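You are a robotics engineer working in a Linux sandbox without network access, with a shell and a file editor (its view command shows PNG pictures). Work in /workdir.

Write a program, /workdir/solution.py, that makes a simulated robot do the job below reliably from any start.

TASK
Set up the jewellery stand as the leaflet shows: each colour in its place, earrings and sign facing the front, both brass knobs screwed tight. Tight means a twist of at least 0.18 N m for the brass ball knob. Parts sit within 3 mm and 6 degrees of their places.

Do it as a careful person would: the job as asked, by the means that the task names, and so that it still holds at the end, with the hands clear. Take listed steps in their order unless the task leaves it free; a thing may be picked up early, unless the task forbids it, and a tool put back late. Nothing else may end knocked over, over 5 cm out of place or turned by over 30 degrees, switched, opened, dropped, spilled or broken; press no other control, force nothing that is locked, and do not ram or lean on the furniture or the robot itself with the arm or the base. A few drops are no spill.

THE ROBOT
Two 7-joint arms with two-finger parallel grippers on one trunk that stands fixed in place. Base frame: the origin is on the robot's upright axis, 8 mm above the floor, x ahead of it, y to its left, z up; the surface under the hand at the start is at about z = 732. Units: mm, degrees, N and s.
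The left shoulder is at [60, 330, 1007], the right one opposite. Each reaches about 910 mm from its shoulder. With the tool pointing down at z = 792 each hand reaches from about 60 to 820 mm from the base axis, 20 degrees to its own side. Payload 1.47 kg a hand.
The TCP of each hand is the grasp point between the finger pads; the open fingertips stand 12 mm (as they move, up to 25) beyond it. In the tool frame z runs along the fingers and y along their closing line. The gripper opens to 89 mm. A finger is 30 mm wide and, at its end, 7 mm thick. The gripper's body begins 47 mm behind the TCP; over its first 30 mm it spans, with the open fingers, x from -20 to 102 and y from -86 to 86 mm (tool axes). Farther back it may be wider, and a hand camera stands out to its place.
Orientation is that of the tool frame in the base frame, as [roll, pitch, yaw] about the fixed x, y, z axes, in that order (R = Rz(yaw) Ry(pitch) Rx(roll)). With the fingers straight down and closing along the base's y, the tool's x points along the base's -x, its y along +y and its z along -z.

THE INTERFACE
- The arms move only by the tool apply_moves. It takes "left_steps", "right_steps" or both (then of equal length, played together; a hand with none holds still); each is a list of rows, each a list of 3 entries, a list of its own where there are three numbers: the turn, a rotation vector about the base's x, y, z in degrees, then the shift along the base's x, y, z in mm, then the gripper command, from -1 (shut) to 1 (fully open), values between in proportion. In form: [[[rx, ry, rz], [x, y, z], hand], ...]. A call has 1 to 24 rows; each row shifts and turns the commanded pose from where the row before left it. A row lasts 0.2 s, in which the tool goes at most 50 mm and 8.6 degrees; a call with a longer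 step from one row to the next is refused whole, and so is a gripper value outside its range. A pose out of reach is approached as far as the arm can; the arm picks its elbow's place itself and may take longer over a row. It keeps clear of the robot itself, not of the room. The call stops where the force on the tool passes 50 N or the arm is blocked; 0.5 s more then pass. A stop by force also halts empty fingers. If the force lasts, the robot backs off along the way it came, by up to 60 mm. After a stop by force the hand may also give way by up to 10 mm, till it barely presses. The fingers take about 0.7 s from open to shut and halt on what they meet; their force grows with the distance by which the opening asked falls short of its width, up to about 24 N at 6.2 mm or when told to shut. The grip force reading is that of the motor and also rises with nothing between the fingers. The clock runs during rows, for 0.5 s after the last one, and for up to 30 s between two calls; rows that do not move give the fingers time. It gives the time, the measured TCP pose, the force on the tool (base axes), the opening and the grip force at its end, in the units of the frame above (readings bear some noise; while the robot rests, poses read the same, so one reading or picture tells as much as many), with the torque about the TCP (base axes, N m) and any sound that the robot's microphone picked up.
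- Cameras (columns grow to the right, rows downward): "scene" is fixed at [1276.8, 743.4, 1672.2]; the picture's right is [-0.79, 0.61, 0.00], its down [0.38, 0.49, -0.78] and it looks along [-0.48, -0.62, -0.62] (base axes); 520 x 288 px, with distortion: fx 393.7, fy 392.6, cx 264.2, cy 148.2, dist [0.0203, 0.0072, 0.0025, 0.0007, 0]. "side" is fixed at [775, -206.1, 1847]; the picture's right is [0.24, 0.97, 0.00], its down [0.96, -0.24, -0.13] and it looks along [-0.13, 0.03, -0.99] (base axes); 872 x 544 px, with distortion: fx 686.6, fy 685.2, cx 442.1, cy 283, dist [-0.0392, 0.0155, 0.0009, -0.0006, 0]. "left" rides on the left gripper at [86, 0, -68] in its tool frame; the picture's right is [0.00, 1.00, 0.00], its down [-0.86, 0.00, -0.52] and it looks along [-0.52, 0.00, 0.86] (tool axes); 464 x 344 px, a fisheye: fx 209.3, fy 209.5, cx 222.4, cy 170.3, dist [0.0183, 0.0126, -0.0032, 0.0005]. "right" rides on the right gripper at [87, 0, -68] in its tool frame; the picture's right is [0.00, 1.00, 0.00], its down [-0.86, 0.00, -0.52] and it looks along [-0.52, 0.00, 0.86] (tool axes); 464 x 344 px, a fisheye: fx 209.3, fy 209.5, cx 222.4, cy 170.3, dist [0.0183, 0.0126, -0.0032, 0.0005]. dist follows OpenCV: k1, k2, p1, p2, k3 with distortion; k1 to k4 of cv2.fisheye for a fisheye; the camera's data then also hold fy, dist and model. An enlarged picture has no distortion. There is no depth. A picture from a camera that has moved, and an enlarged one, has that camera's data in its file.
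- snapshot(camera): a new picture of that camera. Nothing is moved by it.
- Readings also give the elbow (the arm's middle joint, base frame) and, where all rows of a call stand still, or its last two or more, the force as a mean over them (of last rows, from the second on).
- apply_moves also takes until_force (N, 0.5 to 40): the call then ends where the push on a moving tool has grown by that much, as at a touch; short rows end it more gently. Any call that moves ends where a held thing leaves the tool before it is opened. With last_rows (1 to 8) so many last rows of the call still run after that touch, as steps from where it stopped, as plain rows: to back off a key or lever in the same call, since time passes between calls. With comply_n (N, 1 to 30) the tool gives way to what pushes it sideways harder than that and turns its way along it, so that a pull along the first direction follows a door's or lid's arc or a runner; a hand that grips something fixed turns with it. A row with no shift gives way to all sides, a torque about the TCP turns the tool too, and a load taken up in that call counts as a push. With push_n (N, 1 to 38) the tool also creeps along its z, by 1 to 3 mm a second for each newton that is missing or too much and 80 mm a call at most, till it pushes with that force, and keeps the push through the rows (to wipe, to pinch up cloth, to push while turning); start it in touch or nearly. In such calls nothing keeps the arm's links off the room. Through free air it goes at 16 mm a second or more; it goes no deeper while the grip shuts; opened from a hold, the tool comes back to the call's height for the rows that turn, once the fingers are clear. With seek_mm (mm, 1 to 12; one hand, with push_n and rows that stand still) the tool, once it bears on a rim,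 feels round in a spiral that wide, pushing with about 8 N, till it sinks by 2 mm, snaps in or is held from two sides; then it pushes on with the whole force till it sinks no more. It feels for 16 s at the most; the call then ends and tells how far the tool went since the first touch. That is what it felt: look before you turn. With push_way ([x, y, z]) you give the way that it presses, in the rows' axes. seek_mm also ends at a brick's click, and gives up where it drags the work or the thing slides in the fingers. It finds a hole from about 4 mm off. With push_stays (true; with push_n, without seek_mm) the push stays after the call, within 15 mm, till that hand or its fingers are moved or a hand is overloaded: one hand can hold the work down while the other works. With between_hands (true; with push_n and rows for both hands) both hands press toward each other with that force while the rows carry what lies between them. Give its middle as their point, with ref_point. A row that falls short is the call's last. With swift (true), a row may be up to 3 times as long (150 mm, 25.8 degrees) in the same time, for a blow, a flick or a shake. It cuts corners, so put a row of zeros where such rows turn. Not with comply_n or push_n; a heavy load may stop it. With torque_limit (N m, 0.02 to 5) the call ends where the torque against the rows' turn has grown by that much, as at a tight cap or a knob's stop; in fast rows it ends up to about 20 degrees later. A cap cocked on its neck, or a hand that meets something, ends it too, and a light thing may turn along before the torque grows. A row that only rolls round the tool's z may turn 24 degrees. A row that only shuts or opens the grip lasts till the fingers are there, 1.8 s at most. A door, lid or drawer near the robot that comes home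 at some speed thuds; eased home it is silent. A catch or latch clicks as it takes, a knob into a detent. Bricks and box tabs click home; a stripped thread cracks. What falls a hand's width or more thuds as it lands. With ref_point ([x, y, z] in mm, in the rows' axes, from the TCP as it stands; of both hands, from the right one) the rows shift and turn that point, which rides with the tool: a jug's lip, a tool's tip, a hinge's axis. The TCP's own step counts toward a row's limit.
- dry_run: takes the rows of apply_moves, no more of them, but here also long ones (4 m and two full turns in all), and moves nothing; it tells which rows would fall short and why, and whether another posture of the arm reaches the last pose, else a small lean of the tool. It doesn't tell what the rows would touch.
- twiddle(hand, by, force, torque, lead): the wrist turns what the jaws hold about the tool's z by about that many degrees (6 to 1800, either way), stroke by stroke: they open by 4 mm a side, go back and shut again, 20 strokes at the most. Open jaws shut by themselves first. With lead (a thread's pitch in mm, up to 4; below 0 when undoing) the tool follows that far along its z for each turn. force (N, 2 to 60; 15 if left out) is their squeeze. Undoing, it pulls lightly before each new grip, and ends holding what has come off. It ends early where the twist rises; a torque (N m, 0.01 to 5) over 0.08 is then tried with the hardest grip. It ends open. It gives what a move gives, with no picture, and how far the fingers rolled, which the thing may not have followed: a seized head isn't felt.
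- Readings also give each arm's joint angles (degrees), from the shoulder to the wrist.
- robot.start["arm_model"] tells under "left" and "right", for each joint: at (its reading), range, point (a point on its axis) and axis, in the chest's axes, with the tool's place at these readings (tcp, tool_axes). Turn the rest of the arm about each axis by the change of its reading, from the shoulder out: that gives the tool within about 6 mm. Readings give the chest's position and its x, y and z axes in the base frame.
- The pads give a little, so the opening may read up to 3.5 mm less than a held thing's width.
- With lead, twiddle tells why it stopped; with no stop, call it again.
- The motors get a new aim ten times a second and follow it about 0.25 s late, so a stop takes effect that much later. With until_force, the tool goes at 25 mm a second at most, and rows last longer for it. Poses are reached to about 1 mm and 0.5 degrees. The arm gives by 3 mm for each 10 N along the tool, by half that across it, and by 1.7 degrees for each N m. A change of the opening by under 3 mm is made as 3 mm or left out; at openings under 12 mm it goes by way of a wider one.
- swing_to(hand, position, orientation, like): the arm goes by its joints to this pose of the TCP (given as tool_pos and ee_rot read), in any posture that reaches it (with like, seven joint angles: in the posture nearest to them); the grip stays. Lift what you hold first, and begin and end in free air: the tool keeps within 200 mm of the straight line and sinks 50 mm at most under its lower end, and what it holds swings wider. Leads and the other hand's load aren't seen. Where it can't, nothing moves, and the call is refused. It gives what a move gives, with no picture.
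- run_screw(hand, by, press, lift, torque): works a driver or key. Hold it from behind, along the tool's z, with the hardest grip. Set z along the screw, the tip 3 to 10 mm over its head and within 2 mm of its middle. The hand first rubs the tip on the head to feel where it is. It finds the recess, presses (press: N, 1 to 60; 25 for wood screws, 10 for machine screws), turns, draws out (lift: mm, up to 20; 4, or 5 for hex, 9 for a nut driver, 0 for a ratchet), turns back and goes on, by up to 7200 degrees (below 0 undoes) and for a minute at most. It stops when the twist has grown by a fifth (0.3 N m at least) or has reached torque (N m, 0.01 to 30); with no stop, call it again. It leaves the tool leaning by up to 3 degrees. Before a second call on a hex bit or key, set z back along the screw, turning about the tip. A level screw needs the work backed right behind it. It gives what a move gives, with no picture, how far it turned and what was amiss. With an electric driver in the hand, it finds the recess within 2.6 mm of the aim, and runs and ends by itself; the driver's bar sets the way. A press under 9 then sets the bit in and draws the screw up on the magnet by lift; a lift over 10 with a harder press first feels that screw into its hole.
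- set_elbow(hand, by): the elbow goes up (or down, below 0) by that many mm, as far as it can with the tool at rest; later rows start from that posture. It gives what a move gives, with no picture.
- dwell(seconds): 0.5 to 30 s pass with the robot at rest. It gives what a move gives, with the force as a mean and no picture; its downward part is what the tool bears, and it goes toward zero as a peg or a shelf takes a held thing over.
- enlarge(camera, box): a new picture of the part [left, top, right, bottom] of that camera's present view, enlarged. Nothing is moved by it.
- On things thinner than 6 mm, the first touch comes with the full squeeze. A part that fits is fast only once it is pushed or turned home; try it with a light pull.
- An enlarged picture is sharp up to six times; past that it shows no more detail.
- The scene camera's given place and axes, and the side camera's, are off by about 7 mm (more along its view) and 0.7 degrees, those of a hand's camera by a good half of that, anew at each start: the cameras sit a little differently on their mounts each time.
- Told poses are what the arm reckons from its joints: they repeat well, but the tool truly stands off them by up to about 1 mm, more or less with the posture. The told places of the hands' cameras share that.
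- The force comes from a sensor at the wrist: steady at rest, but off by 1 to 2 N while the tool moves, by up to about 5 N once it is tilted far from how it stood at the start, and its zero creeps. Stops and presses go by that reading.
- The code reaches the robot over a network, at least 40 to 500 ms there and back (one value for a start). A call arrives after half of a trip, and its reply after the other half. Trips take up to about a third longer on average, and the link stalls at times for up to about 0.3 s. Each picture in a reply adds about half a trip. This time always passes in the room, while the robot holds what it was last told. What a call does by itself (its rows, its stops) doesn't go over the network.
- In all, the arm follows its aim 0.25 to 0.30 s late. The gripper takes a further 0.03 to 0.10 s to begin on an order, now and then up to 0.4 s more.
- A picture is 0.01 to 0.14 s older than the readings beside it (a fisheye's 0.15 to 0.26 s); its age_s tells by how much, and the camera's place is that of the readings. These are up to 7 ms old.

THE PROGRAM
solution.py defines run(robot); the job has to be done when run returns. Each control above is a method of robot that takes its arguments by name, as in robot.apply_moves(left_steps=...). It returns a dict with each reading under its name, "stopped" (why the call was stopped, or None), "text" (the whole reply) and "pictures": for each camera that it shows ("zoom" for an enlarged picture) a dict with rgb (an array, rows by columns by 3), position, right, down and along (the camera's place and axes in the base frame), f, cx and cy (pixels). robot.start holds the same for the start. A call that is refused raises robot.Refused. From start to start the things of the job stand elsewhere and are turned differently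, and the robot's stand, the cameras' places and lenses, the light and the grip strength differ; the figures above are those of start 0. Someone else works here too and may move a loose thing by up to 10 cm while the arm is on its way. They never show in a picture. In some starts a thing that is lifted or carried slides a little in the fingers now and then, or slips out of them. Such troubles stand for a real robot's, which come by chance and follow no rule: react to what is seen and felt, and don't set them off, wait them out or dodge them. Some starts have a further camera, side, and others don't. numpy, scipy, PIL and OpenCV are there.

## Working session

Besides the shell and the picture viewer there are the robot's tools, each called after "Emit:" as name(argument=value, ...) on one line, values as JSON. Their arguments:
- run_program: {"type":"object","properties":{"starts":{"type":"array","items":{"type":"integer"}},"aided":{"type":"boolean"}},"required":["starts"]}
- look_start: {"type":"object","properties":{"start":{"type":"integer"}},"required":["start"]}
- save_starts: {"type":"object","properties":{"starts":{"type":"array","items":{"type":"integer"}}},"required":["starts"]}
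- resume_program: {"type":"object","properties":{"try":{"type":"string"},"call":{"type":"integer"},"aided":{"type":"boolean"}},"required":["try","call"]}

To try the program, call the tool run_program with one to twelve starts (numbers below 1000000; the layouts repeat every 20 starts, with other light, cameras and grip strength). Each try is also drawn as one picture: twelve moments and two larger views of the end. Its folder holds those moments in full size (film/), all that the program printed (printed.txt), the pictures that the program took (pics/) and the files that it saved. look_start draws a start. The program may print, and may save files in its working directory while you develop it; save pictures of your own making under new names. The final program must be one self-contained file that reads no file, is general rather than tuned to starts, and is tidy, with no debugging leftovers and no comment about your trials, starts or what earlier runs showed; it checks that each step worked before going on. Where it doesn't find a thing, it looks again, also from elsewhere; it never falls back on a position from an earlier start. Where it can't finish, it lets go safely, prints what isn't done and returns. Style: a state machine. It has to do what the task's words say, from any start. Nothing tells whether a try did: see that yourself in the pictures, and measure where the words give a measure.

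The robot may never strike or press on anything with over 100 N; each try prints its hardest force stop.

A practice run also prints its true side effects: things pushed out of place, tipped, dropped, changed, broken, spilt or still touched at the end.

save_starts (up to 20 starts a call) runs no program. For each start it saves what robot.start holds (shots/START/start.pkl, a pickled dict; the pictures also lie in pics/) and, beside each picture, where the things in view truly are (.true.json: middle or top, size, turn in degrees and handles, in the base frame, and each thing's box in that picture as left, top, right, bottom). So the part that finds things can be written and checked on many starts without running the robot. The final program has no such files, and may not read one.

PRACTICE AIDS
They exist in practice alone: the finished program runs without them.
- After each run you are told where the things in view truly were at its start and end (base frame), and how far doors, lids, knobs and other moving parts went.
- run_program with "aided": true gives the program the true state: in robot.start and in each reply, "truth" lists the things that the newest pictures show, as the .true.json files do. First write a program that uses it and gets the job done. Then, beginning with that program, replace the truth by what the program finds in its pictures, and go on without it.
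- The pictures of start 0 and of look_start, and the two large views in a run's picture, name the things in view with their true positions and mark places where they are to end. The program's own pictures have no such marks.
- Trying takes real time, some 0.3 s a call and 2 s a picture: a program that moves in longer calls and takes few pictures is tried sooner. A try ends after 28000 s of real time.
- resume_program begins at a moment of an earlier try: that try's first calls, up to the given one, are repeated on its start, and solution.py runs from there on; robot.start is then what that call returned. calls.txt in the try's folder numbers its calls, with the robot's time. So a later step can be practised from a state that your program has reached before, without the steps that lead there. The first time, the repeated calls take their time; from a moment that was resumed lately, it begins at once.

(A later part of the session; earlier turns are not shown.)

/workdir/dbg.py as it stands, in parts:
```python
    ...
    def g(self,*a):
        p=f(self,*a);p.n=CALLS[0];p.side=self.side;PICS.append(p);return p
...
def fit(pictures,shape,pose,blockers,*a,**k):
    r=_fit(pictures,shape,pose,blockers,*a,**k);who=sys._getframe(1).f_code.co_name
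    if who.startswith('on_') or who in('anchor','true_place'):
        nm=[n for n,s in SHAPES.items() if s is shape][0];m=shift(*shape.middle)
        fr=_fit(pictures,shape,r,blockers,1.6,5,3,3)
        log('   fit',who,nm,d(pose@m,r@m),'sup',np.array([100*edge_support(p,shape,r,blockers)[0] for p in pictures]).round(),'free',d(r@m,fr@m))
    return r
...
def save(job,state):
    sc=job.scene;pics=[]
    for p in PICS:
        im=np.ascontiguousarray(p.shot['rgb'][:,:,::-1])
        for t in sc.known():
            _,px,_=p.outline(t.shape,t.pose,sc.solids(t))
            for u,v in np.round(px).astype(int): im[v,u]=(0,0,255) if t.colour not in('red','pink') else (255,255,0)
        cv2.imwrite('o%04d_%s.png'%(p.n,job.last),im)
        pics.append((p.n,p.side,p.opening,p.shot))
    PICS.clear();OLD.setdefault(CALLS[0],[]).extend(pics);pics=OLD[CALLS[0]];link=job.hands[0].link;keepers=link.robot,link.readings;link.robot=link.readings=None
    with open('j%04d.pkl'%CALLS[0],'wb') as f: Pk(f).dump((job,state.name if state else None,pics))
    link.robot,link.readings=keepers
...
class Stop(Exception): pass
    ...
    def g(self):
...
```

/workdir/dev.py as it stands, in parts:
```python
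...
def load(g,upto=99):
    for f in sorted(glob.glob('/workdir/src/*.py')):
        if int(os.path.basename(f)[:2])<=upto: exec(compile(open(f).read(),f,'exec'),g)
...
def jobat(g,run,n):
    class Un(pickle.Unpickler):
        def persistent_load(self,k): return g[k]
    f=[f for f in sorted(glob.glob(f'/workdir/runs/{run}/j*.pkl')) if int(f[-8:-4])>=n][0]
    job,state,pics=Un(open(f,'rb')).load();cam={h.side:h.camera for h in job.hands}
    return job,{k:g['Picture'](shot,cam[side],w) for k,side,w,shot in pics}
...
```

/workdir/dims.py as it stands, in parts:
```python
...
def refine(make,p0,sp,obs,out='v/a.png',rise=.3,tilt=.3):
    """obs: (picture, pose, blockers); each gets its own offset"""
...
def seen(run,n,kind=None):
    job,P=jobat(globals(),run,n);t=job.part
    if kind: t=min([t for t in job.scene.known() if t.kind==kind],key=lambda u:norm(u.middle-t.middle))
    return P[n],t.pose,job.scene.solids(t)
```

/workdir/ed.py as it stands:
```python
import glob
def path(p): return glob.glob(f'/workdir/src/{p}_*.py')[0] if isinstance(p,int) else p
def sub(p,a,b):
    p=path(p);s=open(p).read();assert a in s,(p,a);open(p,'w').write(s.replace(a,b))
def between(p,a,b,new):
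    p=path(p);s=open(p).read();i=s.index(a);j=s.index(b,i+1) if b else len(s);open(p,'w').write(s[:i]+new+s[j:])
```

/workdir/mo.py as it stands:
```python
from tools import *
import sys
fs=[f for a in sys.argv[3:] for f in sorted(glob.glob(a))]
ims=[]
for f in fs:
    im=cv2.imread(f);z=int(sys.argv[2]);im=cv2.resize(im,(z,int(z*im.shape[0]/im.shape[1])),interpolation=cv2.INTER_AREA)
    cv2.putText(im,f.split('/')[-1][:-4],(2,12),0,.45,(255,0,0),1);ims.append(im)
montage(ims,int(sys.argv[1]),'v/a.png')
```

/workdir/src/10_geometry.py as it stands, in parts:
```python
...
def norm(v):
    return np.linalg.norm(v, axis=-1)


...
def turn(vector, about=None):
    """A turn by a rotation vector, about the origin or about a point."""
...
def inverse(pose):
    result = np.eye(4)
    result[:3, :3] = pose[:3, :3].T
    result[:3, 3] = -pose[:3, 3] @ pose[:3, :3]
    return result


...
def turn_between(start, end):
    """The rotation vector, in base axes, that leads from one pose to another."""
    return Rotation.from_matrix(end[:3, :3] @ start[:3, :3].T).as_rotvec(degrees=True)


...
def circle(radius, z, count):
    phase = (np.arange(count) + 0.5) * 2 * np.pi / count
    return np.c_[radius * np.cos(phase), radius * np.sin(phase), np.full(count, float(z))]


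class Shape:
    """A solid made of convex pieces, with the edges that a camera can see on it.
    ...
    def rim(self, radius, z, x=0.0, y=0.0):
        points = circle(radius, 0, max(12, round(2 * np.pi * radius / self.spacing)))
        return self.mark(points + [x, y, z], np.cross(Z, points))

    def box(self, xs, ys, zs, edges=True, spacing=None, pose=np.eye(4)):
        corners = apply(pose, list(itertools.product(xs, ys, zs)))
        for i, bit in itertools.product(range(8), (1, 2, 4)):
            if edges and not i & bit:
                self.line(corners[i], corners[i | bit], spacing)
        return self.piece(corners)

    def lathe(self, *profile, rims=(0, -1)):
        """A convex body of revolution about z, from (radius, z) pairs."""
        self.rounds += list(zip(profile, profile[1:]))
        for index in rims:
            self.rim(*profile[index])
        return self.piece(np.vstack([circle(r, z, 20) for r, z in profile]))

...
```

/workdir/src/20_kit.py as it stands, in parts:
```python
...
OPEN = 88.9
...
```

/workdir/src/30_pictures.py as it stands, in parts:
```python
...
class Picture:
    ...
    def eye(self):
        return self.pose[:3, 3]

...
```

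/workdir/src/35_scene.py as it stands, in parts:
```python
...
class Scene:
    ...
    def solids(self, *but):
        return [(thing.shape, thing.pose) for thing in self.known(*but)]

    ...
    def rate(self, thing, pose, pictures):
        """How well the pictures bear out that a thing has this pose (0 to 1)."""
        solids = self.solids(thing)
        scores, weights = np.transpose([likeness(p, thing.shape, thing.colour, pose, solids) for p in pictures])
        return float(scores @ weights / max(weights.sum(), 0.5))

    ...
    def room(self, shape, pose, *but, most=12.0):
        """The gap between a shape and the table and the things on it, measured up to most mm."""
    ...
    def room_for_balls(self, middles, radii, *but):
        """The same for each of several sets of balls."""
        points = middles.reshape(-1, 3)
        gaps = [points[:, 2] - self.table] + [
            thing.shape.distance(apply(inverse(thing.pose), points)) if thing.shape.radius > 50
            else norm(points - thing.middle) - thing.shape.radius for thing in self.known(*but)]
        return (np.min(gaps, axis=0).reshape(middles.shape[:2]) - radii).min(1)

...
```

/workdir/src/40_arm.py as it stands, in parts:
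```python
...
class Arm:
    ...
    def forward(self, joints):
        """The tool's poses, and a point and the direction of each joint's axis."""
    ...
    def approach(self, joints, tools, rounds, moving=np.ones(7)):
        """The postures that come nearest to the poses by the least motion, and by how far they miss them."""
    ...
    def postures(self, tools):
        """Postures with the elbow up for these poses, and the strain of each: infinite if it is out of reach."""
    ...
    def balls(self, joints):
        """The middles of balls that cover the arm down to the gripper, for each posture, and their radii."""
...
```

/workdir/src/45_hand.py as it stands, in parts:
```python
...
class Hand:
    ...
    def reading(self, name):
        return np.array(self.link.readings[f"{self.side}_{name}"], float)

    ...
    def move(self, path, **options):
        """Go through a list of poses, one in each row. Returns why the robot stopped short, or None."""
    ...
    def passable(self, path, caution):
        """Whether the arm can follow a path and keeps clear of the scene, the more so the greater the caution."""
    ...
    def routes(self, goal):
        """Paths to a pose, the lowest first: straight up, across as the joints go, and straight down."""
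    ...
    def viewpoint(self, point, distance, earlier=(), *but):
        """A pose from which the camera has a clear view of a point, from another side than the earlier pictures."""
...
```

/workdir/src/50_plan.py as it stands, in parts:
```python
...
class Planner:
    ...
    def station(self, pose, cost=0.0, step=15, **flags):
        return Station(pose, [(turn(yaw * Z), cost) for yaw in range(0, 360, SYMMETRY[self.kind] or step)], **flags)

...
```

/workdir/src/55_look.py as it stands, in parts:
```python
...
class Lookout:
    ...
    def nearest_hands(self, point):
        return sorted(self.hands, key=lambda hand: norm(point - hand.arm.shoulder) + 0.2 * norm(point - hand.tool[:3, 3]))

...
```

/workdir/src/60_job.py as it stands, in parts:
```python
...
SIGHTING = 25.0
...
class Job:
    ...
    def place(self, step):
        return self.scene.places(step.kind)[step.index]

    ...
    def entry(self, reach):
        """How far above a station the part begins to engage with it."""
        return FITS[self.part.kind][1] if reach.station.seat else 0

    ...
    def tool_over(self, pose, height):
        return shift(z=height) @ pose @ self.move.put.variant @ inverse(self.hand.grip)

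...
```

View /workdir/v/a.png

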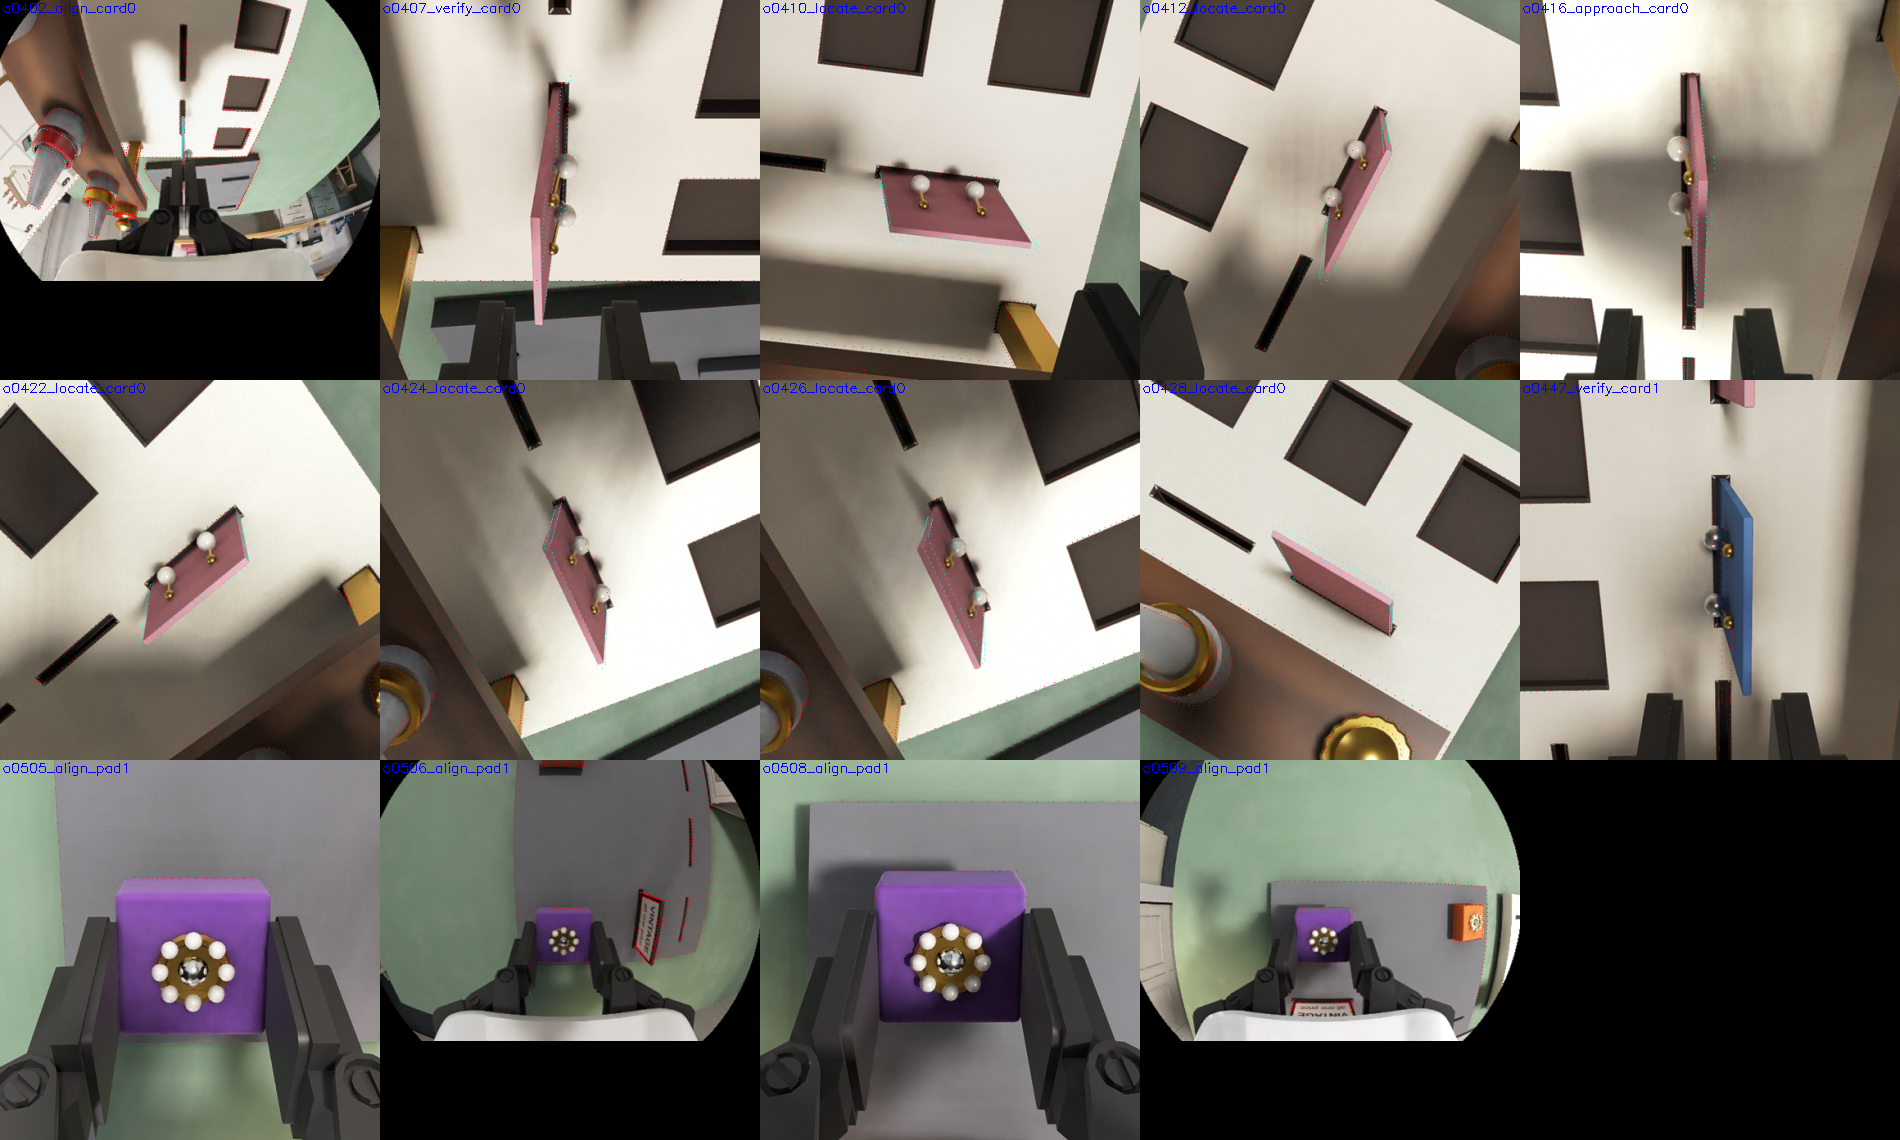

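```bash
cd /workdir && cat > m12.py <<'E'
from dev import *
load(globals())
for run,ns in(('025_start45',(412,424,428)),('025_start45',(452,)),('025_start50',(379,)),('025_start50',(428,))):
  for n in ns:
    job,P=jobat(globals(),run,n);sc=job.scene;p=job.part;pl=job.place(job.step);pics=list(P.values())
    for t in(-5,0,5):
        q=fit(pics,p.shape,pl@turn(t*Y,5*Z),sc.solids(p),2.5,1,2,1)
        o=inverse(pl)@q;print(run,n,t,'%.2f'%sc.rate(p,q,pics),o[:3,3],turn_between(np.eye(4),o))
for run,n in(('025_start50',489),('025_start59',117),('025_start45',503),('025_start45',530)):
    job,P=jobat(globals(),run,n)
    for h in job.hands:
        j,s=h.arm.postures(h.aim);print(run,h.side,h.aim[:3,3],j,s,norm(h.arm.forward(j)[1][:,4]-h.arm.shoulder))
print(h.arm.range)
E
export OMP_NUM_THREADS=1 OPENBLAS_NUM_THREADS=1; python3 m12.py; cat dims.py m1.py | head -70
```

```text
025_start45 412 -5 0.93 [ 0.25 -0.16 -0.93] [-0.04 -5.87  0.03]
025_start45 412 0 0.36 [-2.52 -1.63  0.26] [-2.7   3.18  0.88]
025_start45 412 5 0.28 [-0.28  2.07  0.26] [0.19 3.42 0.79]
025_start45 424 -5 0.87 [ 0.07 -0.63  0.37] [-0.   -5.58 -0.32]
025_start45 424 0 0.29 [-0.4  -2.91 -0.16] [-0.38  0.48 -0.18]
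025_start45 424 5 0.23 [-3.54 -1.69  0.76] [-0.53  8.26 -0.33]
025_start45 428 -5 0.03 [-0.59  0.39  0.  ] [-1.05 -5.65  0.26]
025_start45 428 0 0.04 [-1.2  -5.17  0.15] [-0.16  2.35 -0.3 ]
025_start45 428 5 0.05 [-1.14 -3.51  0.2 ] [ 0.95  5.44 -0.12]
025_start45 452 -5 0.08 [ 0.91 -2.91 -0.29] [-0.98 -5.52  0.57]
025_start45 452 0 0.07 [ 0.56 -1.81 -2.07] [-1.93 -2.72 -0.2 ]
025_start45 452 5 0.03 [-2.99 -2.52 -0.29] [-0.89  6.41 -0.25]
025_start50 379 -5 0.02 [ 1.57 -3.09 -0.33] [ 0.19 -5.37 -0.15]
025_start50 379 0 0.02 [ 0.16 -3.18 -0.3 ] [ 0.11 -0.55 -0.15]
025_start50 379 5 0.03 [-0.23 -3.55 -0.39] [-0.45  6.08  0.03]
025_start50 428 -5 0.00 [0.44 0.   0.02] [-0. -5.  0.]
025_start50 428 0 0.00 [0. 0. 0.] [ 0.  0. -0.]
025_start50 428 5 0.00 [-0.44 -0.    0.02] [ 0.  5. -0.]
025_start50 left [685.5 230.  910.5] [[ 9.11 35.23  0.   77.14 -0.12 67.83 -1.44]] [0.] [578.02]
025_start50 right [ 399.45 -599.85 1069.65] [[-38.94 -13.03   0.   115.08   0.94  72.94  -9.29]] [0.01] [451.71]
025_start59 left [ 399.9   600.05 1070.05] [[-38.91 -12.94   0.   114.88   0.87  73.07  -9.1 ]] [0.] [452.48]
025_start59 right [ 526.2 -395.1  866.4] [[-12.71  -1.23   0.   149.84 -34.28   1.58  35.63]] [0.13] [293.76]
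025_start45 left [748.  405.2 807.5] [[ -6.84  42.05   0.    90.08   7.02  29.34 -17.01]] [0.02] [541.37]
025_start45 right [ 399.75 -600.   1069.95] [[-38.86 -12.87   0.   114.82   0.92  73.08  -9.12]] [0.] [452.73]
025_start45 left [753.5 412.3 810.4] [[ -12.85   70.75    0.     32.17   18.06   83.76 -112.24]] [inf] [646.76]
025_start45 right [ 399.75 -600.   1069.95] [[-38.86 -12.87   0.   114.82   0.92  73.08  -9.12]] [0.] [452.73]
[[-175.  175.]
 [-116.  118.]
 [-175.  175.]
 [  -3.  181.]
 [-175.  175.]
 [ -95.  178.]
 [-175.  175.]]
from dev import *
load(globals())
def refine(make,p0,sp,obs,out='v/a.png',rise=.3,tilt=.3):
    """obs: (picture, pose, blockers); each gets its own offset"""
    names=list(p0);n=len(names);x=np.r_[[p0[k] for k in names],np.zeros(6*len(obs))];x0=x.copy()
    S=np.r_[[sp.get(k,1.) for k in names],[2,2,rise,tilt,tilt,2]*len(obs)]
    sh=lambda x:make(**dict(zip(names,x[:n])))
    po=lambda x,i:shift(*x[n+6*i:][:3])@turn(x[n+6*i+3:][:3],obs[i][1][:3,3])@obs[i][1]
    for w in (1.2,.8,.6,.4,.4,.3,.3,.3):
        H=np.diag(S**-2.);g=-(x-x0)*S**-2.;shapes=[sh(x)]+[sh(x+1e-4*np.eye(len(x))[j]) for j in range(n)]
        for i,(p,_,bl) in enumerate(obs):
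            W=po(x,i);eye=apply(inverse(W),p.eye);pts,px,nr=p.outline(shapes[0],W,bl)
            if not len(pts): continue
            allp=shapes[0].edges(eye)[0];idx=[norm(allp-q).argmin() for q in pts];s=p.scale(W[:3,3])
            off,cl=p.edges_near(px,nr,max(1.5,w*s));tr=cl*np.exp(-.5*(off/(.5*max(1.5,w*s)))**2);b=np.arange(len(px)),tr.argmax(1)
            J=np.zeros((len(px),len(x)))
            for j in range(n):
                e=shapes[j+1].edges(eye)[0]
                if len(e)==len(allp): J[:,j]=((p.project(apply(W,e[idx]))-px)*nr).sum(1)/1e-4
            for j in range(n+6*i,n+6*i+6): J[:,j]=((p.project(apply(po(x+1e-3*np.eye(len(x))[j],i),pts))-px)*nr).sum(1)/1e-3
            H+=(J.T*tr[b])@J;g+=(J.T*tr[b])@off[b]
        x=x+np.linalg.solve(H,g)
    print({k:round(v,2) for k,v in zip(names,x.tolist())})
    for i,(p,_,bl) in enumerate(obs): print(x[n+6*i:][:6],'%.2f'%edge_support(p,sh(x),po(x,i),bl)[0])
    ims=[]
    for i,(p,_,bl) in enumerate(obs):
        c=p.project(apply(po(x,i),sh(x).middle));r=p.scale(po(x,i)[:3,3])*sh(x).radius*1.05;z=200/r
        im=cv2.copyMakeBorder(draw(p,[(sh(x),po(x,i),bl)],z),400,400,400,400,0);u,v=(c*z).astype(int)+200;ims.append(im[v:v+400,u:u+400])
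    montage(ims[:8],4,out)
def seen(run,n,kind=None):
    job,P=jobat(globals(),run,n);t=job.part
    if kind: t=min([t for t in job.scene.known() if t.kind==kind],key=lambda u:norm(u.middle-t.middle))
    return P[n],t.pose,job.scene.solids(t)
from dims import *
def ns(R,pat): return [int(os.path.basename(f)[1:5]) for f in sorted(glob.glob(f'runs/{R}/o*{pat}*.png'))]
def post(w,s,r,h): return Shape(1.2).box((-w,w),(-w,w),(0,s),spacing=2.5).lathe((r,s),(r,h))
def ring(ro,ri,a,b,c,e):
    shape, outer, inner = Shape(1.5), circle(ro, 0, 16), circle(ri+.2, 0, 16)
    for i in range(16):
        wall = np.array([outer[i - 1], outer[i], inner[i - 1], inner[i]])
        shape.piece(np.vstack([wall, wall + b * Z]))
    shape.rounds.append(((ro, 0.5), (ro, 7.5)))
    return shape.rim(ro, a).rim(ro, b).rim(ri, c).rim(ri, e)
if sys.argv[1]=='post':
    obs=[seen(R,n) for R in('024_start50','024_start47','024_start45') for n in ns(R,'approach_post')+ns(R,'verify_post')]
    refine(post,dict(w=7,s=86.3,r=3,h=106.9),dict(s=.01),obs,rise=.8,tilt=.7)
else:
    R='024_start50';obs=[seen(R,n) for n in ns(R,'approach_ring')+ns(R,'verify_ring')+ns(R,'locate_ring')[-1:]]
    refine(ring,dict(ro=11.5,ri=9.1,a=.4,b=7.6,c=.2,e=7.8),dict(a=.01),obs,rise=.5,out='v/b.png')
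```

```bash
cd /workdir && python3 - <<'E'
from ed import *
sub('dbg.py',"link.robot=link.readings=None","link.robot=None;link.readings={k:v for k,v in link.readings.items() if k not in('pictures','text')}")
E
cat > m13.py <<'E'
from dev import *
load(globals())
def fake(job):
    L=job.hands[0].link
    if L.readings: return
    L.readings={}
    for h in job.hands:
        j,s=h.arm.postures(h.aim)
        L.readings.update({h.side+'_tool_pos':h.aim[:3,3],h.side+'_ee_rot':Rot.from_matrix(h.aim[:3,:3]).as_euler('xyz',degrees=True),h.side+'_joint angles':j[0],h.side+'_grip_width':h.width if h.held else (h.command+1)/2*OPEN})
def why(h,goal):
    print('goal',goal[:3,3],*h.arm.postures(goal),'start',*h.arm.postures(h.tool))
    for path in h.routes(goal):
        ps=[h.reading('joint angles')[None]];bad=None
        for i,t in enumerate(path):
            q,m=h.arm.approach(ps[-1],t[None],2);ps.append(q)
            if m[0]>1.5: bad=(i,len(path),m,q);break
        if bad: print(' follow',*bad);continue
        ps=np.vstack(ps);g=h.scene.room_for_balls(*h.arm.balls(ps),h.held)
        print(' balls %.1f at %d/%d'%(g.min(),g.argmin(),len(g)),ps[g.argmin()],'room %.1f'%min(h.room(p,h.opening) for p in path),h.passable(path,.3))
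if __name__=='__main__':
  for run,n in(('025_start50',489),('025_start59',117),('025_start45',503)):
    job,P=jobat(globals(),run,n);fake(job);p=job.part;h=job.lookout.nearest_hands(p.middle)[0];print(run,n,p)
    if h.held: why(h,job.tool_over(job.move.put.station.pose,job.entry(job.move.put)+SIGHTING))
    else: why(h,h.viewpoint(p.middle,230,list(P.values())[-1:],p))
E
export OMP_NUM_THREADS=1 OPENBLAS_NUM_THREADS=1; python3 m13.py
```

```text
025_start50 489 orange pad
goal [617.92 254.72 866.9 ] [[  4.41  16.22   0.   141.04 -11.24 -22.48   6.11]] [0.] start [[ 9.11 35.23  0.   77.14 -0.12 67.83 -1.44]] [0.]
 balls 55.3 at 7/11 [  5.2   19.04   1.19 131.57  -2.67  -8.89  -1.13] room 12.0 True
 balls 60.9 at 7/11 [  6.5   16.34  -0.53 130.98  -4.02  -5.26   0.34] room 12.0 True
 balls 67.5 at 11/12 [ -0.63  16.24   6.41 141.24  -5.84 -22.32   0.64] room 12.0 True
 follow 13 17 [11.34] [[ -9.59   1.29  10.56 147.39 -26.57 -14.7   18.89]]
 follow 11 15 [2.69] [[ -0.56   3.96  16.82 134.42  57.51  -5.78 -54.12]]
 follow 14 18 [1.73] [[  7.19   5.52  10.29 131.44  73.01  -5.87 -68.69]]
 follow 17 21 [4.53] [[ 12.14   3.41   3.87 134.3   57.78  -4.8  -53.94]]
 follow 20 24 [5.06] [[ 14.19   3.25   1.69 134.41  57.06  -4.63 -53.21]]
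 follow 25 29 [5.64] [[ 15.51   2.64  -0.18 135.11  52.53  -4.32 -49.  ]]
025_start59 117 gold knob
goal [ 639.99 -387.03  874.19] [[ -6.84  17.36   0.   137.17  -4.59 -19.57   2.79]] [0.] start [[-12.71  -1.23   0.   149.84 -34.28   1.58  35.63]] [0.13]
 follow 3 5 [1.85] [[ 17.55  20.75 -33.01 133.58 -40.47 -22.25  39.9 ]]
 balls 101.9 at 1/6 [-11.47  -4.94   0.98 150.28 -22.71   5.    25.96] room 12.0 True
 balls 101.9 at 2/8 [ -9.27  -8.96   0.21 149.53 -15.98   9.81  20.3 ] room 12.0 True
 follow 6 9 [1.6] [[  3.81   8.52 -16.19 138.53 -31.3  -13.57  26.92]]
 balls 63.9 at 11/12 [-26.7   19.3   27.44 135.67  26.63 -20.54 -28.52] room 12.0 True
 balls 61.3 at 13/15 [-25.48  14.36  26.8  135.07  32.25 -15.61 -32.12] room 12.0 True
 balls 63.1 at 16/18 [-24.75  14.36  25.65 135.35  30.06 -15.7  -30.06] room 12.0 True
 balls 63.8 at 21/22 [-26.8   19.32  27.58 135.65  26.8  -20.56 -28.69] room 12.0 True
 balls 64.0 at 26/27 [-26.59  19.27  27.28 135.69  26.45 -20.53 -28.33] room 12.0 True
025_start45 503 purple pad
goal [755.8  411.46 811.  ] [[ -12.82   71.12    0.     31.51   18.31   83.66 -110.27]] [inf] start [[ -6.84  42.05   0.    90.08   7.02  29.34 -17.01]] [0.02]
 balls 58.0 at 1/18 [ -6.84  42.05  -0.    90.08   7.02  29.34 -17.01] room 11.4 True
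 balls 58.0 at 0/18 [ -6.84  42.05   0.    90.08   7.02  29.34 -17.01] room 12.0 True
 balls 58.0 at 0/20 [ -6.84  42.05   0.    90.08   7.02  29.34 -17.01] room 12.0 True
 balls 58.0 at 0/22 [ -6.84  42.05   0.    90.08   7.02  29.34 -17.01] room 12.0 True
 balls 58.0 at 0/24 [ -6.84  42.05   0.    90.08   7.02  29.34 -17.01] room 12.0 True
 balls 58.0 at 0/28 [ -6.84  42.05   0.    90.08   7.02  29.34 -17.01] room 12.0 True
 balls 58.0 at 0/31 [ -6.84  42.05   0.    90.08   7.02  29.34 -17.01] room 12.0 True
 balls 58.0 at 0/34 [ -6.84  42.05   0.    90.08   7.02  29.34 -17.01] room 12.0 True
 balls 57.6 at 39/40 [ -16.08   71.17   11.39   32.1     7.58   82.69 -107.57] room 12.0 True
```

```bash
cd /workdir && grep -h 'anchor' runs/025_*/log.txt | cut -c1-140 | head -70; python3 mo.py 4 464 'runs/025_start26/o013[23]*' 'runs/025_start26/o0245*' 'runs/025_start45/o0478*' 'runs/025_start45/o0489*' 'runs/025_start45/o0483*'  'runs/025_start50/o0440*' 'runs/025_start50/o0450*'
```

```text
   fit anchor plinth [-0.7 -0.2  0.6  0.   0.   0.3] sup [59. 88.] free [ 0.1 -0.1  0.   0.3  0.1  0. ]
   fit anchor plinth [-0.3  1.  -0.1  0.   0.  -0. ] sup [86. 88.] free [ 0.1 -0.2 -0.6  0.3  0.6  0. ]
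   fit anchor plinth [ 0.5  0.   0.1  0.   0.  -0. ] sup [93. 91.] free [ 0.  -0.  -0.3 -0.   0.3 -0. ]
   fit anchor plinth [-0.4 -0.2  0.2  0.   0.  -0. ] sup [94. 91.] free [ 0.1 -0.1 -0.5  0.   0.5  0. ]
   fit anchor plinth [ 1.3  1.1  1.8 -0.   0.  -0.3] sup [22. 90.] free [ 0.   0.   0.  -0.1  0.1 -0. ]
   fit anchor plinth [-1.  -2.  -2.9 -0.  -0.  -0.1] sup [85. 86.] free [ 0.   0.  -0.  -0.2 -0.1  0. ]
   fit anchor plinth [ 0.1  1.4 -0.9  0.   0.   0.1] sup [92. 92.] free [-0.2 -0.1  0.6  0.   0.3  0. ]
   fit anchor plinth [ 0.2  0.2  0.8 -0.   0.   0.1] sup [87. 78.] free [-0.1 -0.   0.4 -0.   0.2  0. ]
   fit anchor plinth [ 0.3 -0.2 -0.5  0.   0.  -0.1] sup [90. 90.] free [-0.1 -0.1  0.3  0.1  0.2  0.1]
   fit anchor plinth [ 0.4  0.4  0.  -0.   0.   0. ] sup [96. 81.] free [-0.  -0.   0.1 -0.1  0.1 -0. ]
   fit anchor plinth [-0.5  0.3  0.1 -0.   0.  -0. ] sup [83. 88.] free [ 0.   0.  -0.2 -0.2  0.2  0. ]
   fit anchor plinth [ 0.1 -0.3 -0.1  0.  -0.   0. ] sup [93. 84.] free [-0.1 -0.   0.2  0.1  0.1  0.1]
   fit anchor plinth [ 0.3  1.4  0.9 -0.   0.   0.1] sup [40. 90.] free [ 0.  -0.1 -0.1 -0.2  0.2 -0.1]
   fit anchor plinth [-0.1  0.3  0.2 -0.   0.  -0. ] sup [46. 87.] free [ 0.  -0.1 -0.1 -0.2  0.2 -0. ]
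   fit anchor plinth [-0.4 -1.4 -1.6 -0.  -0.   0.1] sup [37. 95.] free [-0.   0.   0.  -0.1  0.1  0. ]
   fit anchor plinth [ 0.   0.5  0.4 -0.   0.  -0. ] sup [87. 94.] free [-0.1 -0.   0.5  0.1  0.4  0. ]
   fit anchor frame tray [ 0.1  1.5 -0.  -0.   0.   0.6] sup [49. 67.] free [ 0.8 -0.7 -0.6 -0.   0.8 -0.5]
   fit anchor plinth [ 0.1 -0.6  0.1 -0.   0.   0. ] sup [68. 91.] free [-0.   0.  -0.  -0.1  0.3 -0. ]
   fit anchor frame tray [ 0.2 -0.  -0.  -0.   0.   0.1] sup [53. 72.] free [ 0.6 -0.6 -0.2 -0.   0.4 -0.4]
   fit anchor plinth [ 0.1  0.  -0.1 -0.   0.  -0. ] sup [61. 93.] free [-0.   0.1 -0.  -0.1  0.4  0. ]
   fit anchor plinth [ 0.4  0.1 -0.9  0.   0.  -0.1] sup [ 0. 97.] free [-0.   0.   0.1  0.1  0.3  0. ]
   fit anchor plinth [ 0.  -0.1 -0.2 -0.   0.   0. ] sup [ 0. 98.] free [-0.   0.   0.1  0.   0.3 -0. ]
   fit anchor plinth [-0.2 -0.1  0.5 -0.   0.   0. ] sup [ 0. 97.] free [-0.   0.   0.  -0.1  0.2 -0. ]
   fit anchor plinth [-0.2 -0.1  0.6 -0.  -0.   0.1] sup [80. 87.] free [ 0.1 -0.1 -0.5 -0.2 -0.1 -0. ]
   fit anchor plinth [ 0.1  0.3  0.   0.  -0.  -0.2] sup [81. 88.] free [ 0.1 -0.1 -0.4  0.2 -0.4  0.1]
   fit anchor plinth [-0.  -0.1  0.6 -0.  -0.   0.1] sup [83. 80.] free [-0.  -0.1 -0.  -0.1  0.1 -0. ]
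   fit anchor plinth [ 0.2 -0.1 -1.   0.  -0.  -0.2] sup [82. 88.] free [-0.  -0.   0.   0.1  0.  -0. ]
   fit anchor jewellery tray [ 0.7  0.8 -0.   0.   0.   0. ] sup [88. 81.] free [ 0.1  0.1 -0.1 -0.   0.3 -0. ]
   fit anchor jewellery tray [ 0.2 -0.2 -0.  -0.  -0.   0.2] sup [73. 77.] free [ 0.1  0.2 -0.8 -0.1  0.3 -0.1]
   fit anchor jewellery tray [-0.2 -0.  -0.  -0.  -0.  -0.1] sup [76. 82.] free [ 0.1  0.4 -0.4 -0.1  0.1 -0. ]
   fit anchor plinth [ 0.1  0.2  0.9 -0.   0.   0.2] sup [82. 85.] free [-0.  -0.  -0.1 -0.1  0.2 -0. ]
   fit anchor plinth [-0.2  0.  -0.8 -0.   0.  -0.2] sup [84. 92.] free [-0.   0.  -0.1 -0.1  0.   0. ]
   fit anchor plinth [-0.2  0.2 -0.2  0.   0.   0. ] sup [94. 86.] free [-0.2  0.   0.6  0.   0.3  0. ]
   fit anchor plinth [ 0.3  0.7  0.3 -0.   0.   0. ] sup [56. 89.] free [-0.  -0.   0.1 -0.1  0.3 -0. ]
   fit anchor frame tray [ 0.5  0.4  0.  -0.  -0.  -0.1] sup [ 0. 83.] free [ 0.   0.6 -0.4 -0.4 -0.3 -0.1]
   fit anchor plinth [-0.3 -0.7 -0.4 -0.   0.   0. ] sup [90. 94.] free [-0.   0.   0.  -0.1  0.2 -0. ]
   fit anchor plinth [ 0.3  0.1  0.1 -0.   0.  -0. ] sup [ 0. 90.] free [-0.  -0.   0.1 -0.1  0.2 -0. ]
   fit anchor plinth [-0.2  0.1  0.2 -0.   0.   0. ] sup [80. 86.] free [-0.   0.1 -0.1 -0.2  0.2 -0. ]
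   fit anchor plinth [ 0.1 -0.3 -0.  -0.   0.  -0. ] sup [73. 93.] free [-0.   0.1  0.  -0.1  0.4 -0. ]
   fit anchor plinth [ 1.1 -0.3 -0.5  0.   0.  -0. ] sup [ 0. 95.] free [-0.1 -0.   0.6 -0.1  0.5 -0. ]
   fit anchor plinth [-0.4 -0.1  0.1 -0.   0.   0. ] sup [ 0. 94.] free [-0.   0.1  0.3 -0.2  0.4 -0. ]
   fit anchor plinth [ 0.1 -0.1  0.8  0.   0.   0. ] sup [87. 91.] free [-0.  -0.1 -0.1  0.   0.3  0. ]
   fit anchor plinth [-0.2  0.9 -0.7 -0.  -0.  -0. ] sup [87. 87.] free [ 0.  -0.1 -0.3 -0.1 -0.1 -0. ]
   fit anchor plinth [-0.3 -0.7  1.1 -0.  -0.   0. ] sup [89. 84.] free [ 0.   0.  -0.1 -0.1 -0.1 -0. ]
   fit anchor plinth [ 0.   0.5 -0.7 -0.  -0.  -0. ] sup [80. 80.] free [-0.   0.1 -0.  -0.1 -0.2 -0. ]
   fit anchor plinth [-0.   0.4 -0.3 -0.   0.  -0.1] sup [85. 81.] free [-0.  -0.   0.1 -0.1  0.1  0. ]
   fit anchor plinth [-0.1 -0.4  0.   0.  -0.  -0.1] sup [90. 89.] free [ 0.   0.   0.   0.  -0.1 -0. ]
   fit anchor plinth [ 0.4  0.6 -0.7 -0.  -0.  -0. ] sup [82. 87.] free [-0.   0.  -0.1 -0.1  0.1  0. ]
   fit anchor plinth [ 0.2  0.3 -0.1 -0.   0.   0.1] sup [84. 93.] free [ 0.  -0.  -0.  -0.   0.2 -0. ]
   fit anchor plinth [-0.5 -0.  -0.4 -0.   0.  -0.1] sup [85. 95.] free [-0.   0.  -0.1 -0.1  0.   0. ]
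```

View /workdir/v/a.png

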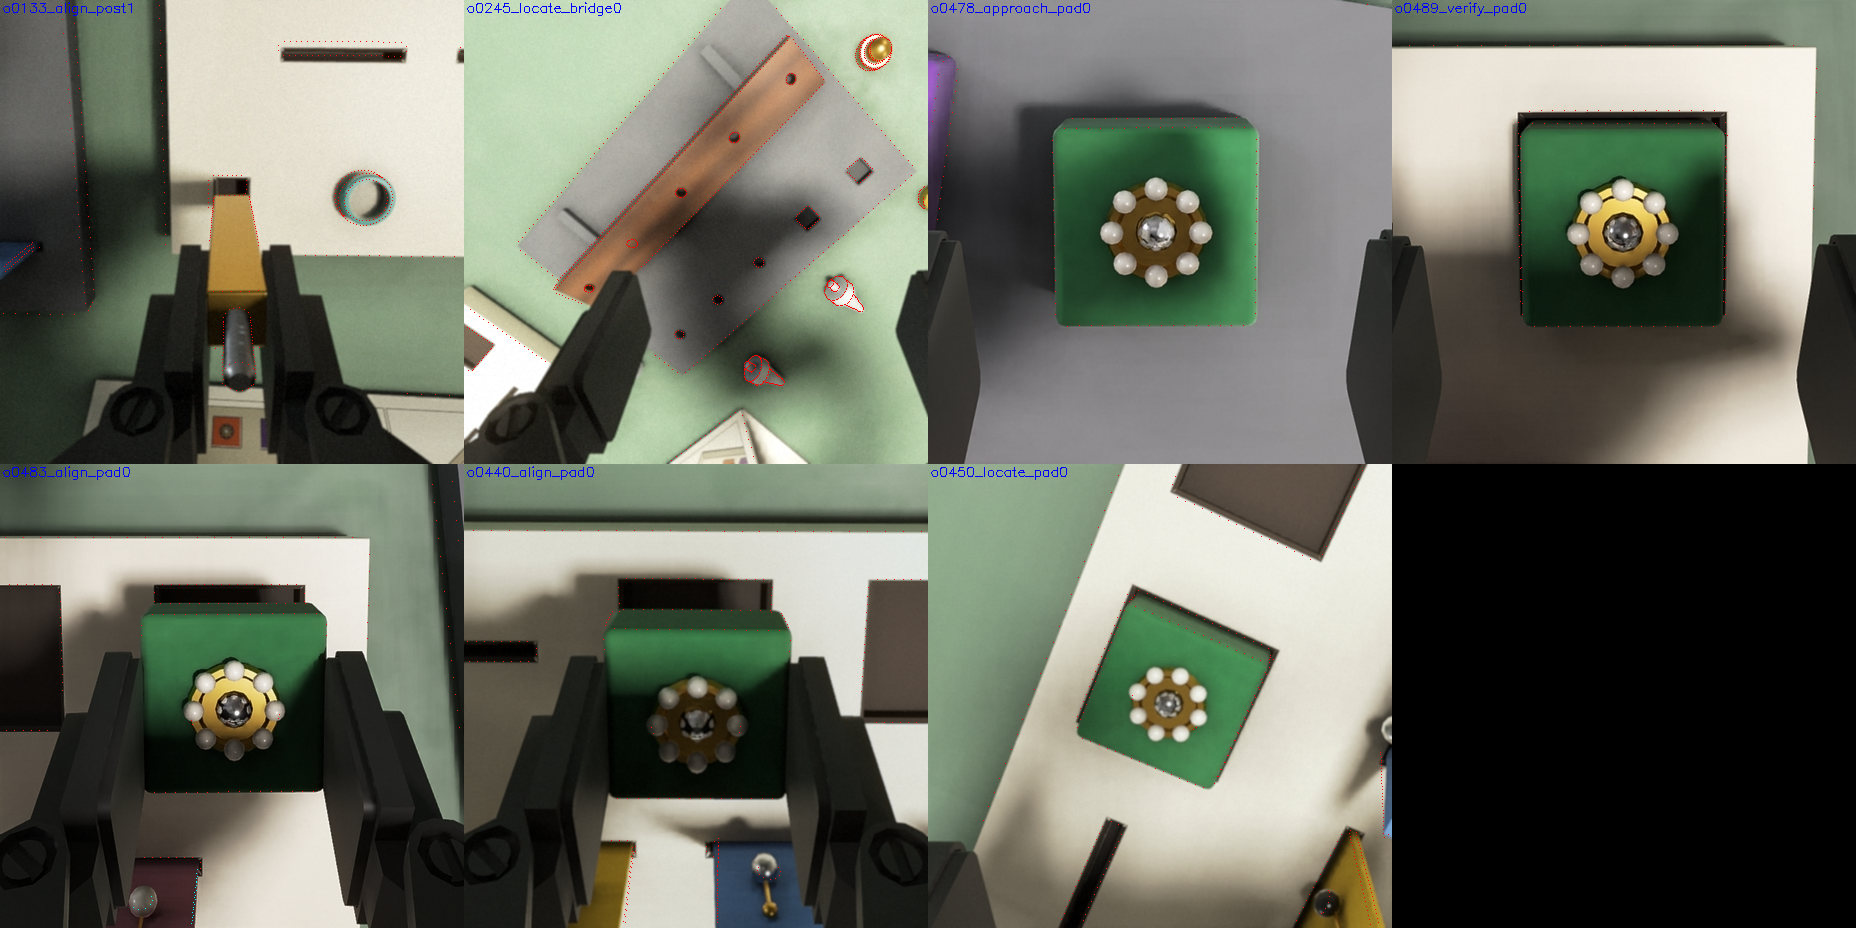

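```bash
cd /workdir && cat > m14.py <<'E'
from dims import *
def ns(R,pat): return [int(os.path.basename(f)[1:5]) for f in sorted(glob.glob(f'runs/{R}/o*{pat}*.png'))]
def pad(w,h,R,r,z,g,zg):
    shape = Shape(2.5).box((-w, w), (-w, w), (0, h)).lathe((10, h), (10, 18), rims=()).lathe((2, 18), (1, 22), rims=())
    shape.rounds.clear()
    for x,y,_ in circle(R,0,8): shape.rim(r,z,x,y)
    return shape.rim(g,zg)
obs=[seen(R,n) for R in('025_start50','025_start45') for n in ns(R,'approach_pad')[:2]+ns(R,'locate_pad')[1:6:2]]
refine(pad,dict(w=19.8,h=15.9,R=8.5,r=2.2,z=19.3,g=3.7,zg=19),dict(),obs,rise=.5,tilt=.3)
E
export OMP_NUM_THREADS=1 OPENBLAS_NUM_THREADS=1; python3 m14.py; sed -n 75,150p src/10_geometry.py
```

```text
{'w': 19.85, 'h': 15.91, 'R': 8.46, 'r': 1.57, 'z': 18.73, 'g': 3.82, 'zg': 18.21}
[-0.13 -0.04 -0.33 -0.07  0.09 -0.01] 0.60
[ 0.3   0.01  0.4   0.01  0.07 -0.13] 0.53
[-0.41  0.18 -0.82  0.09 -0.32  0.3 ] 0.52
[-0.02  0.23 -0.59 -0.06 -0.03  0.02] 0.55
[-0.13  0.15  1.38 -0.1   0.11  0.04] 0.53
[ 0.02 -0.   -0.02  0.11 -0.12 -0.02] 0.64
[ 0.08  0.12  0.14 -0.11 -0.17  0.14] 0.60
[-0.86  0.53 -0.32 -0.11 -0.14  0.11] 0.58
[-0.4  -0.33  0.28 -0.09 -0.05 -0.06] 0.59
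[-0.31 -0.13 -0.02  0.05 -0.03 -0.06] 0.57

def heading(v):
    return float(np.degrees(np.arctan2(v[1], v[0])))


def blend(start, end, share):
    pose = turn(turn_between(start, end) * share) @ start
    pose[:3, 3] = start[:3, 3] + share * (end[:3, 3] - start[:3, 3])
    return pose


def both_ways(values):
    return [0] + [sign * value for value in values for sign in (1, -1)]


def circle(radius, z, count):
    phase = (np.arange(count) + 0.5) * 2 * np.pi / count
    return np.c_[radius * np.cos(phase), radius * np.sin(phase), np.full(count, float(z))]


class Shape:
    """A solid made of convex pieces, with the edges that a camera can see on it.

    Its trim is a set of surface points that differ from its main colour and so tell its sides apart.
    """

    def __init__(self, spacing=1.5):
        self.spacing = spacing
        self.corners, self.planes, self.rounds = [], [], []
        self.points = self.tangents = self.trim = np.zeros((0, 3))
        self.middle, self.radius = np.zeros(3), 0.0

    def piece(self, corners):
        corners = np.asarray(corners, float)
        self.corners.append(corners)
        self.planes.append(np.unique(np.round(ConvexHull(corners).equations, 5), axis=0))
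        self.cloud = np.vstack(self.corners)
        self.all_planes = np.vstack(self.planes)
        self.first_plane = np.cumsum([0] + [len(p) for p in self.planes[:-1]])
        self.middle = (self.cloud.min(0) + self.cloud.max(0)) / 2
        self.half_size = self.cloud.max(0) - self.middle
        self.radius = norm(self.cloud - self.middle).max()
        return self

    def mark(self, points, tangents):
        self.points = np.vstack([self.points, points])
        self.tangents = np.vstack([self.tangents, np.broadcast_to(unit(tangents), np.shape(points))])
        return self

    def trimmed(self, xs, ys, zs):
        self.trim = np.array(list(itertools.product(xs, ys, zs)), float)
        return self

    def line(self, a, b, spacing=None):
        a, b = np.asarray(a, float), np.asarray(b, float)
        count = max(1, round(norm(b - a) / (spacing or self.spacing)))
        return self.mark(a + np.outer((np.arange(count) + 1) / (count + 1), b - a), b - a)

    def loop(self, corners, spacing=None):
        for a, b in zip(corners, np.roll(corners, 1, axis=0)):
            self.line(a, b, spacing)
        return self

    def oblong(self, x, y, z, size_x, size_y, spacing=None):
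        signs = np.array([[-1, -1, 0], [1, -1, 0], [1, 1, 0], [-1, 1, 0]])
        return self.loop(signs * [size_x / 2, size_y / 2, 0] + [x, y, z], spacing)

    def rim(self, radius, z, x=0.0, y=0.0):
        points = circle(radius, 0, max(12, round(2 * np.pi * radius / self.spacing)))
        return self.mark(points + [x, y, z], np.cross(Z, points))

    def box(self, xs, ys, zs, edges=True, spacing=None, pose=np.eye(4)):
        corners = apply(pose, list(itertools.product(xs, ys, zs)))
        for i, bit in itertools.product(range(8), (1, 2, 4)):
            if edges and not i & bit:
                self.line(corners[i], corners[i | bit], spacing)
```

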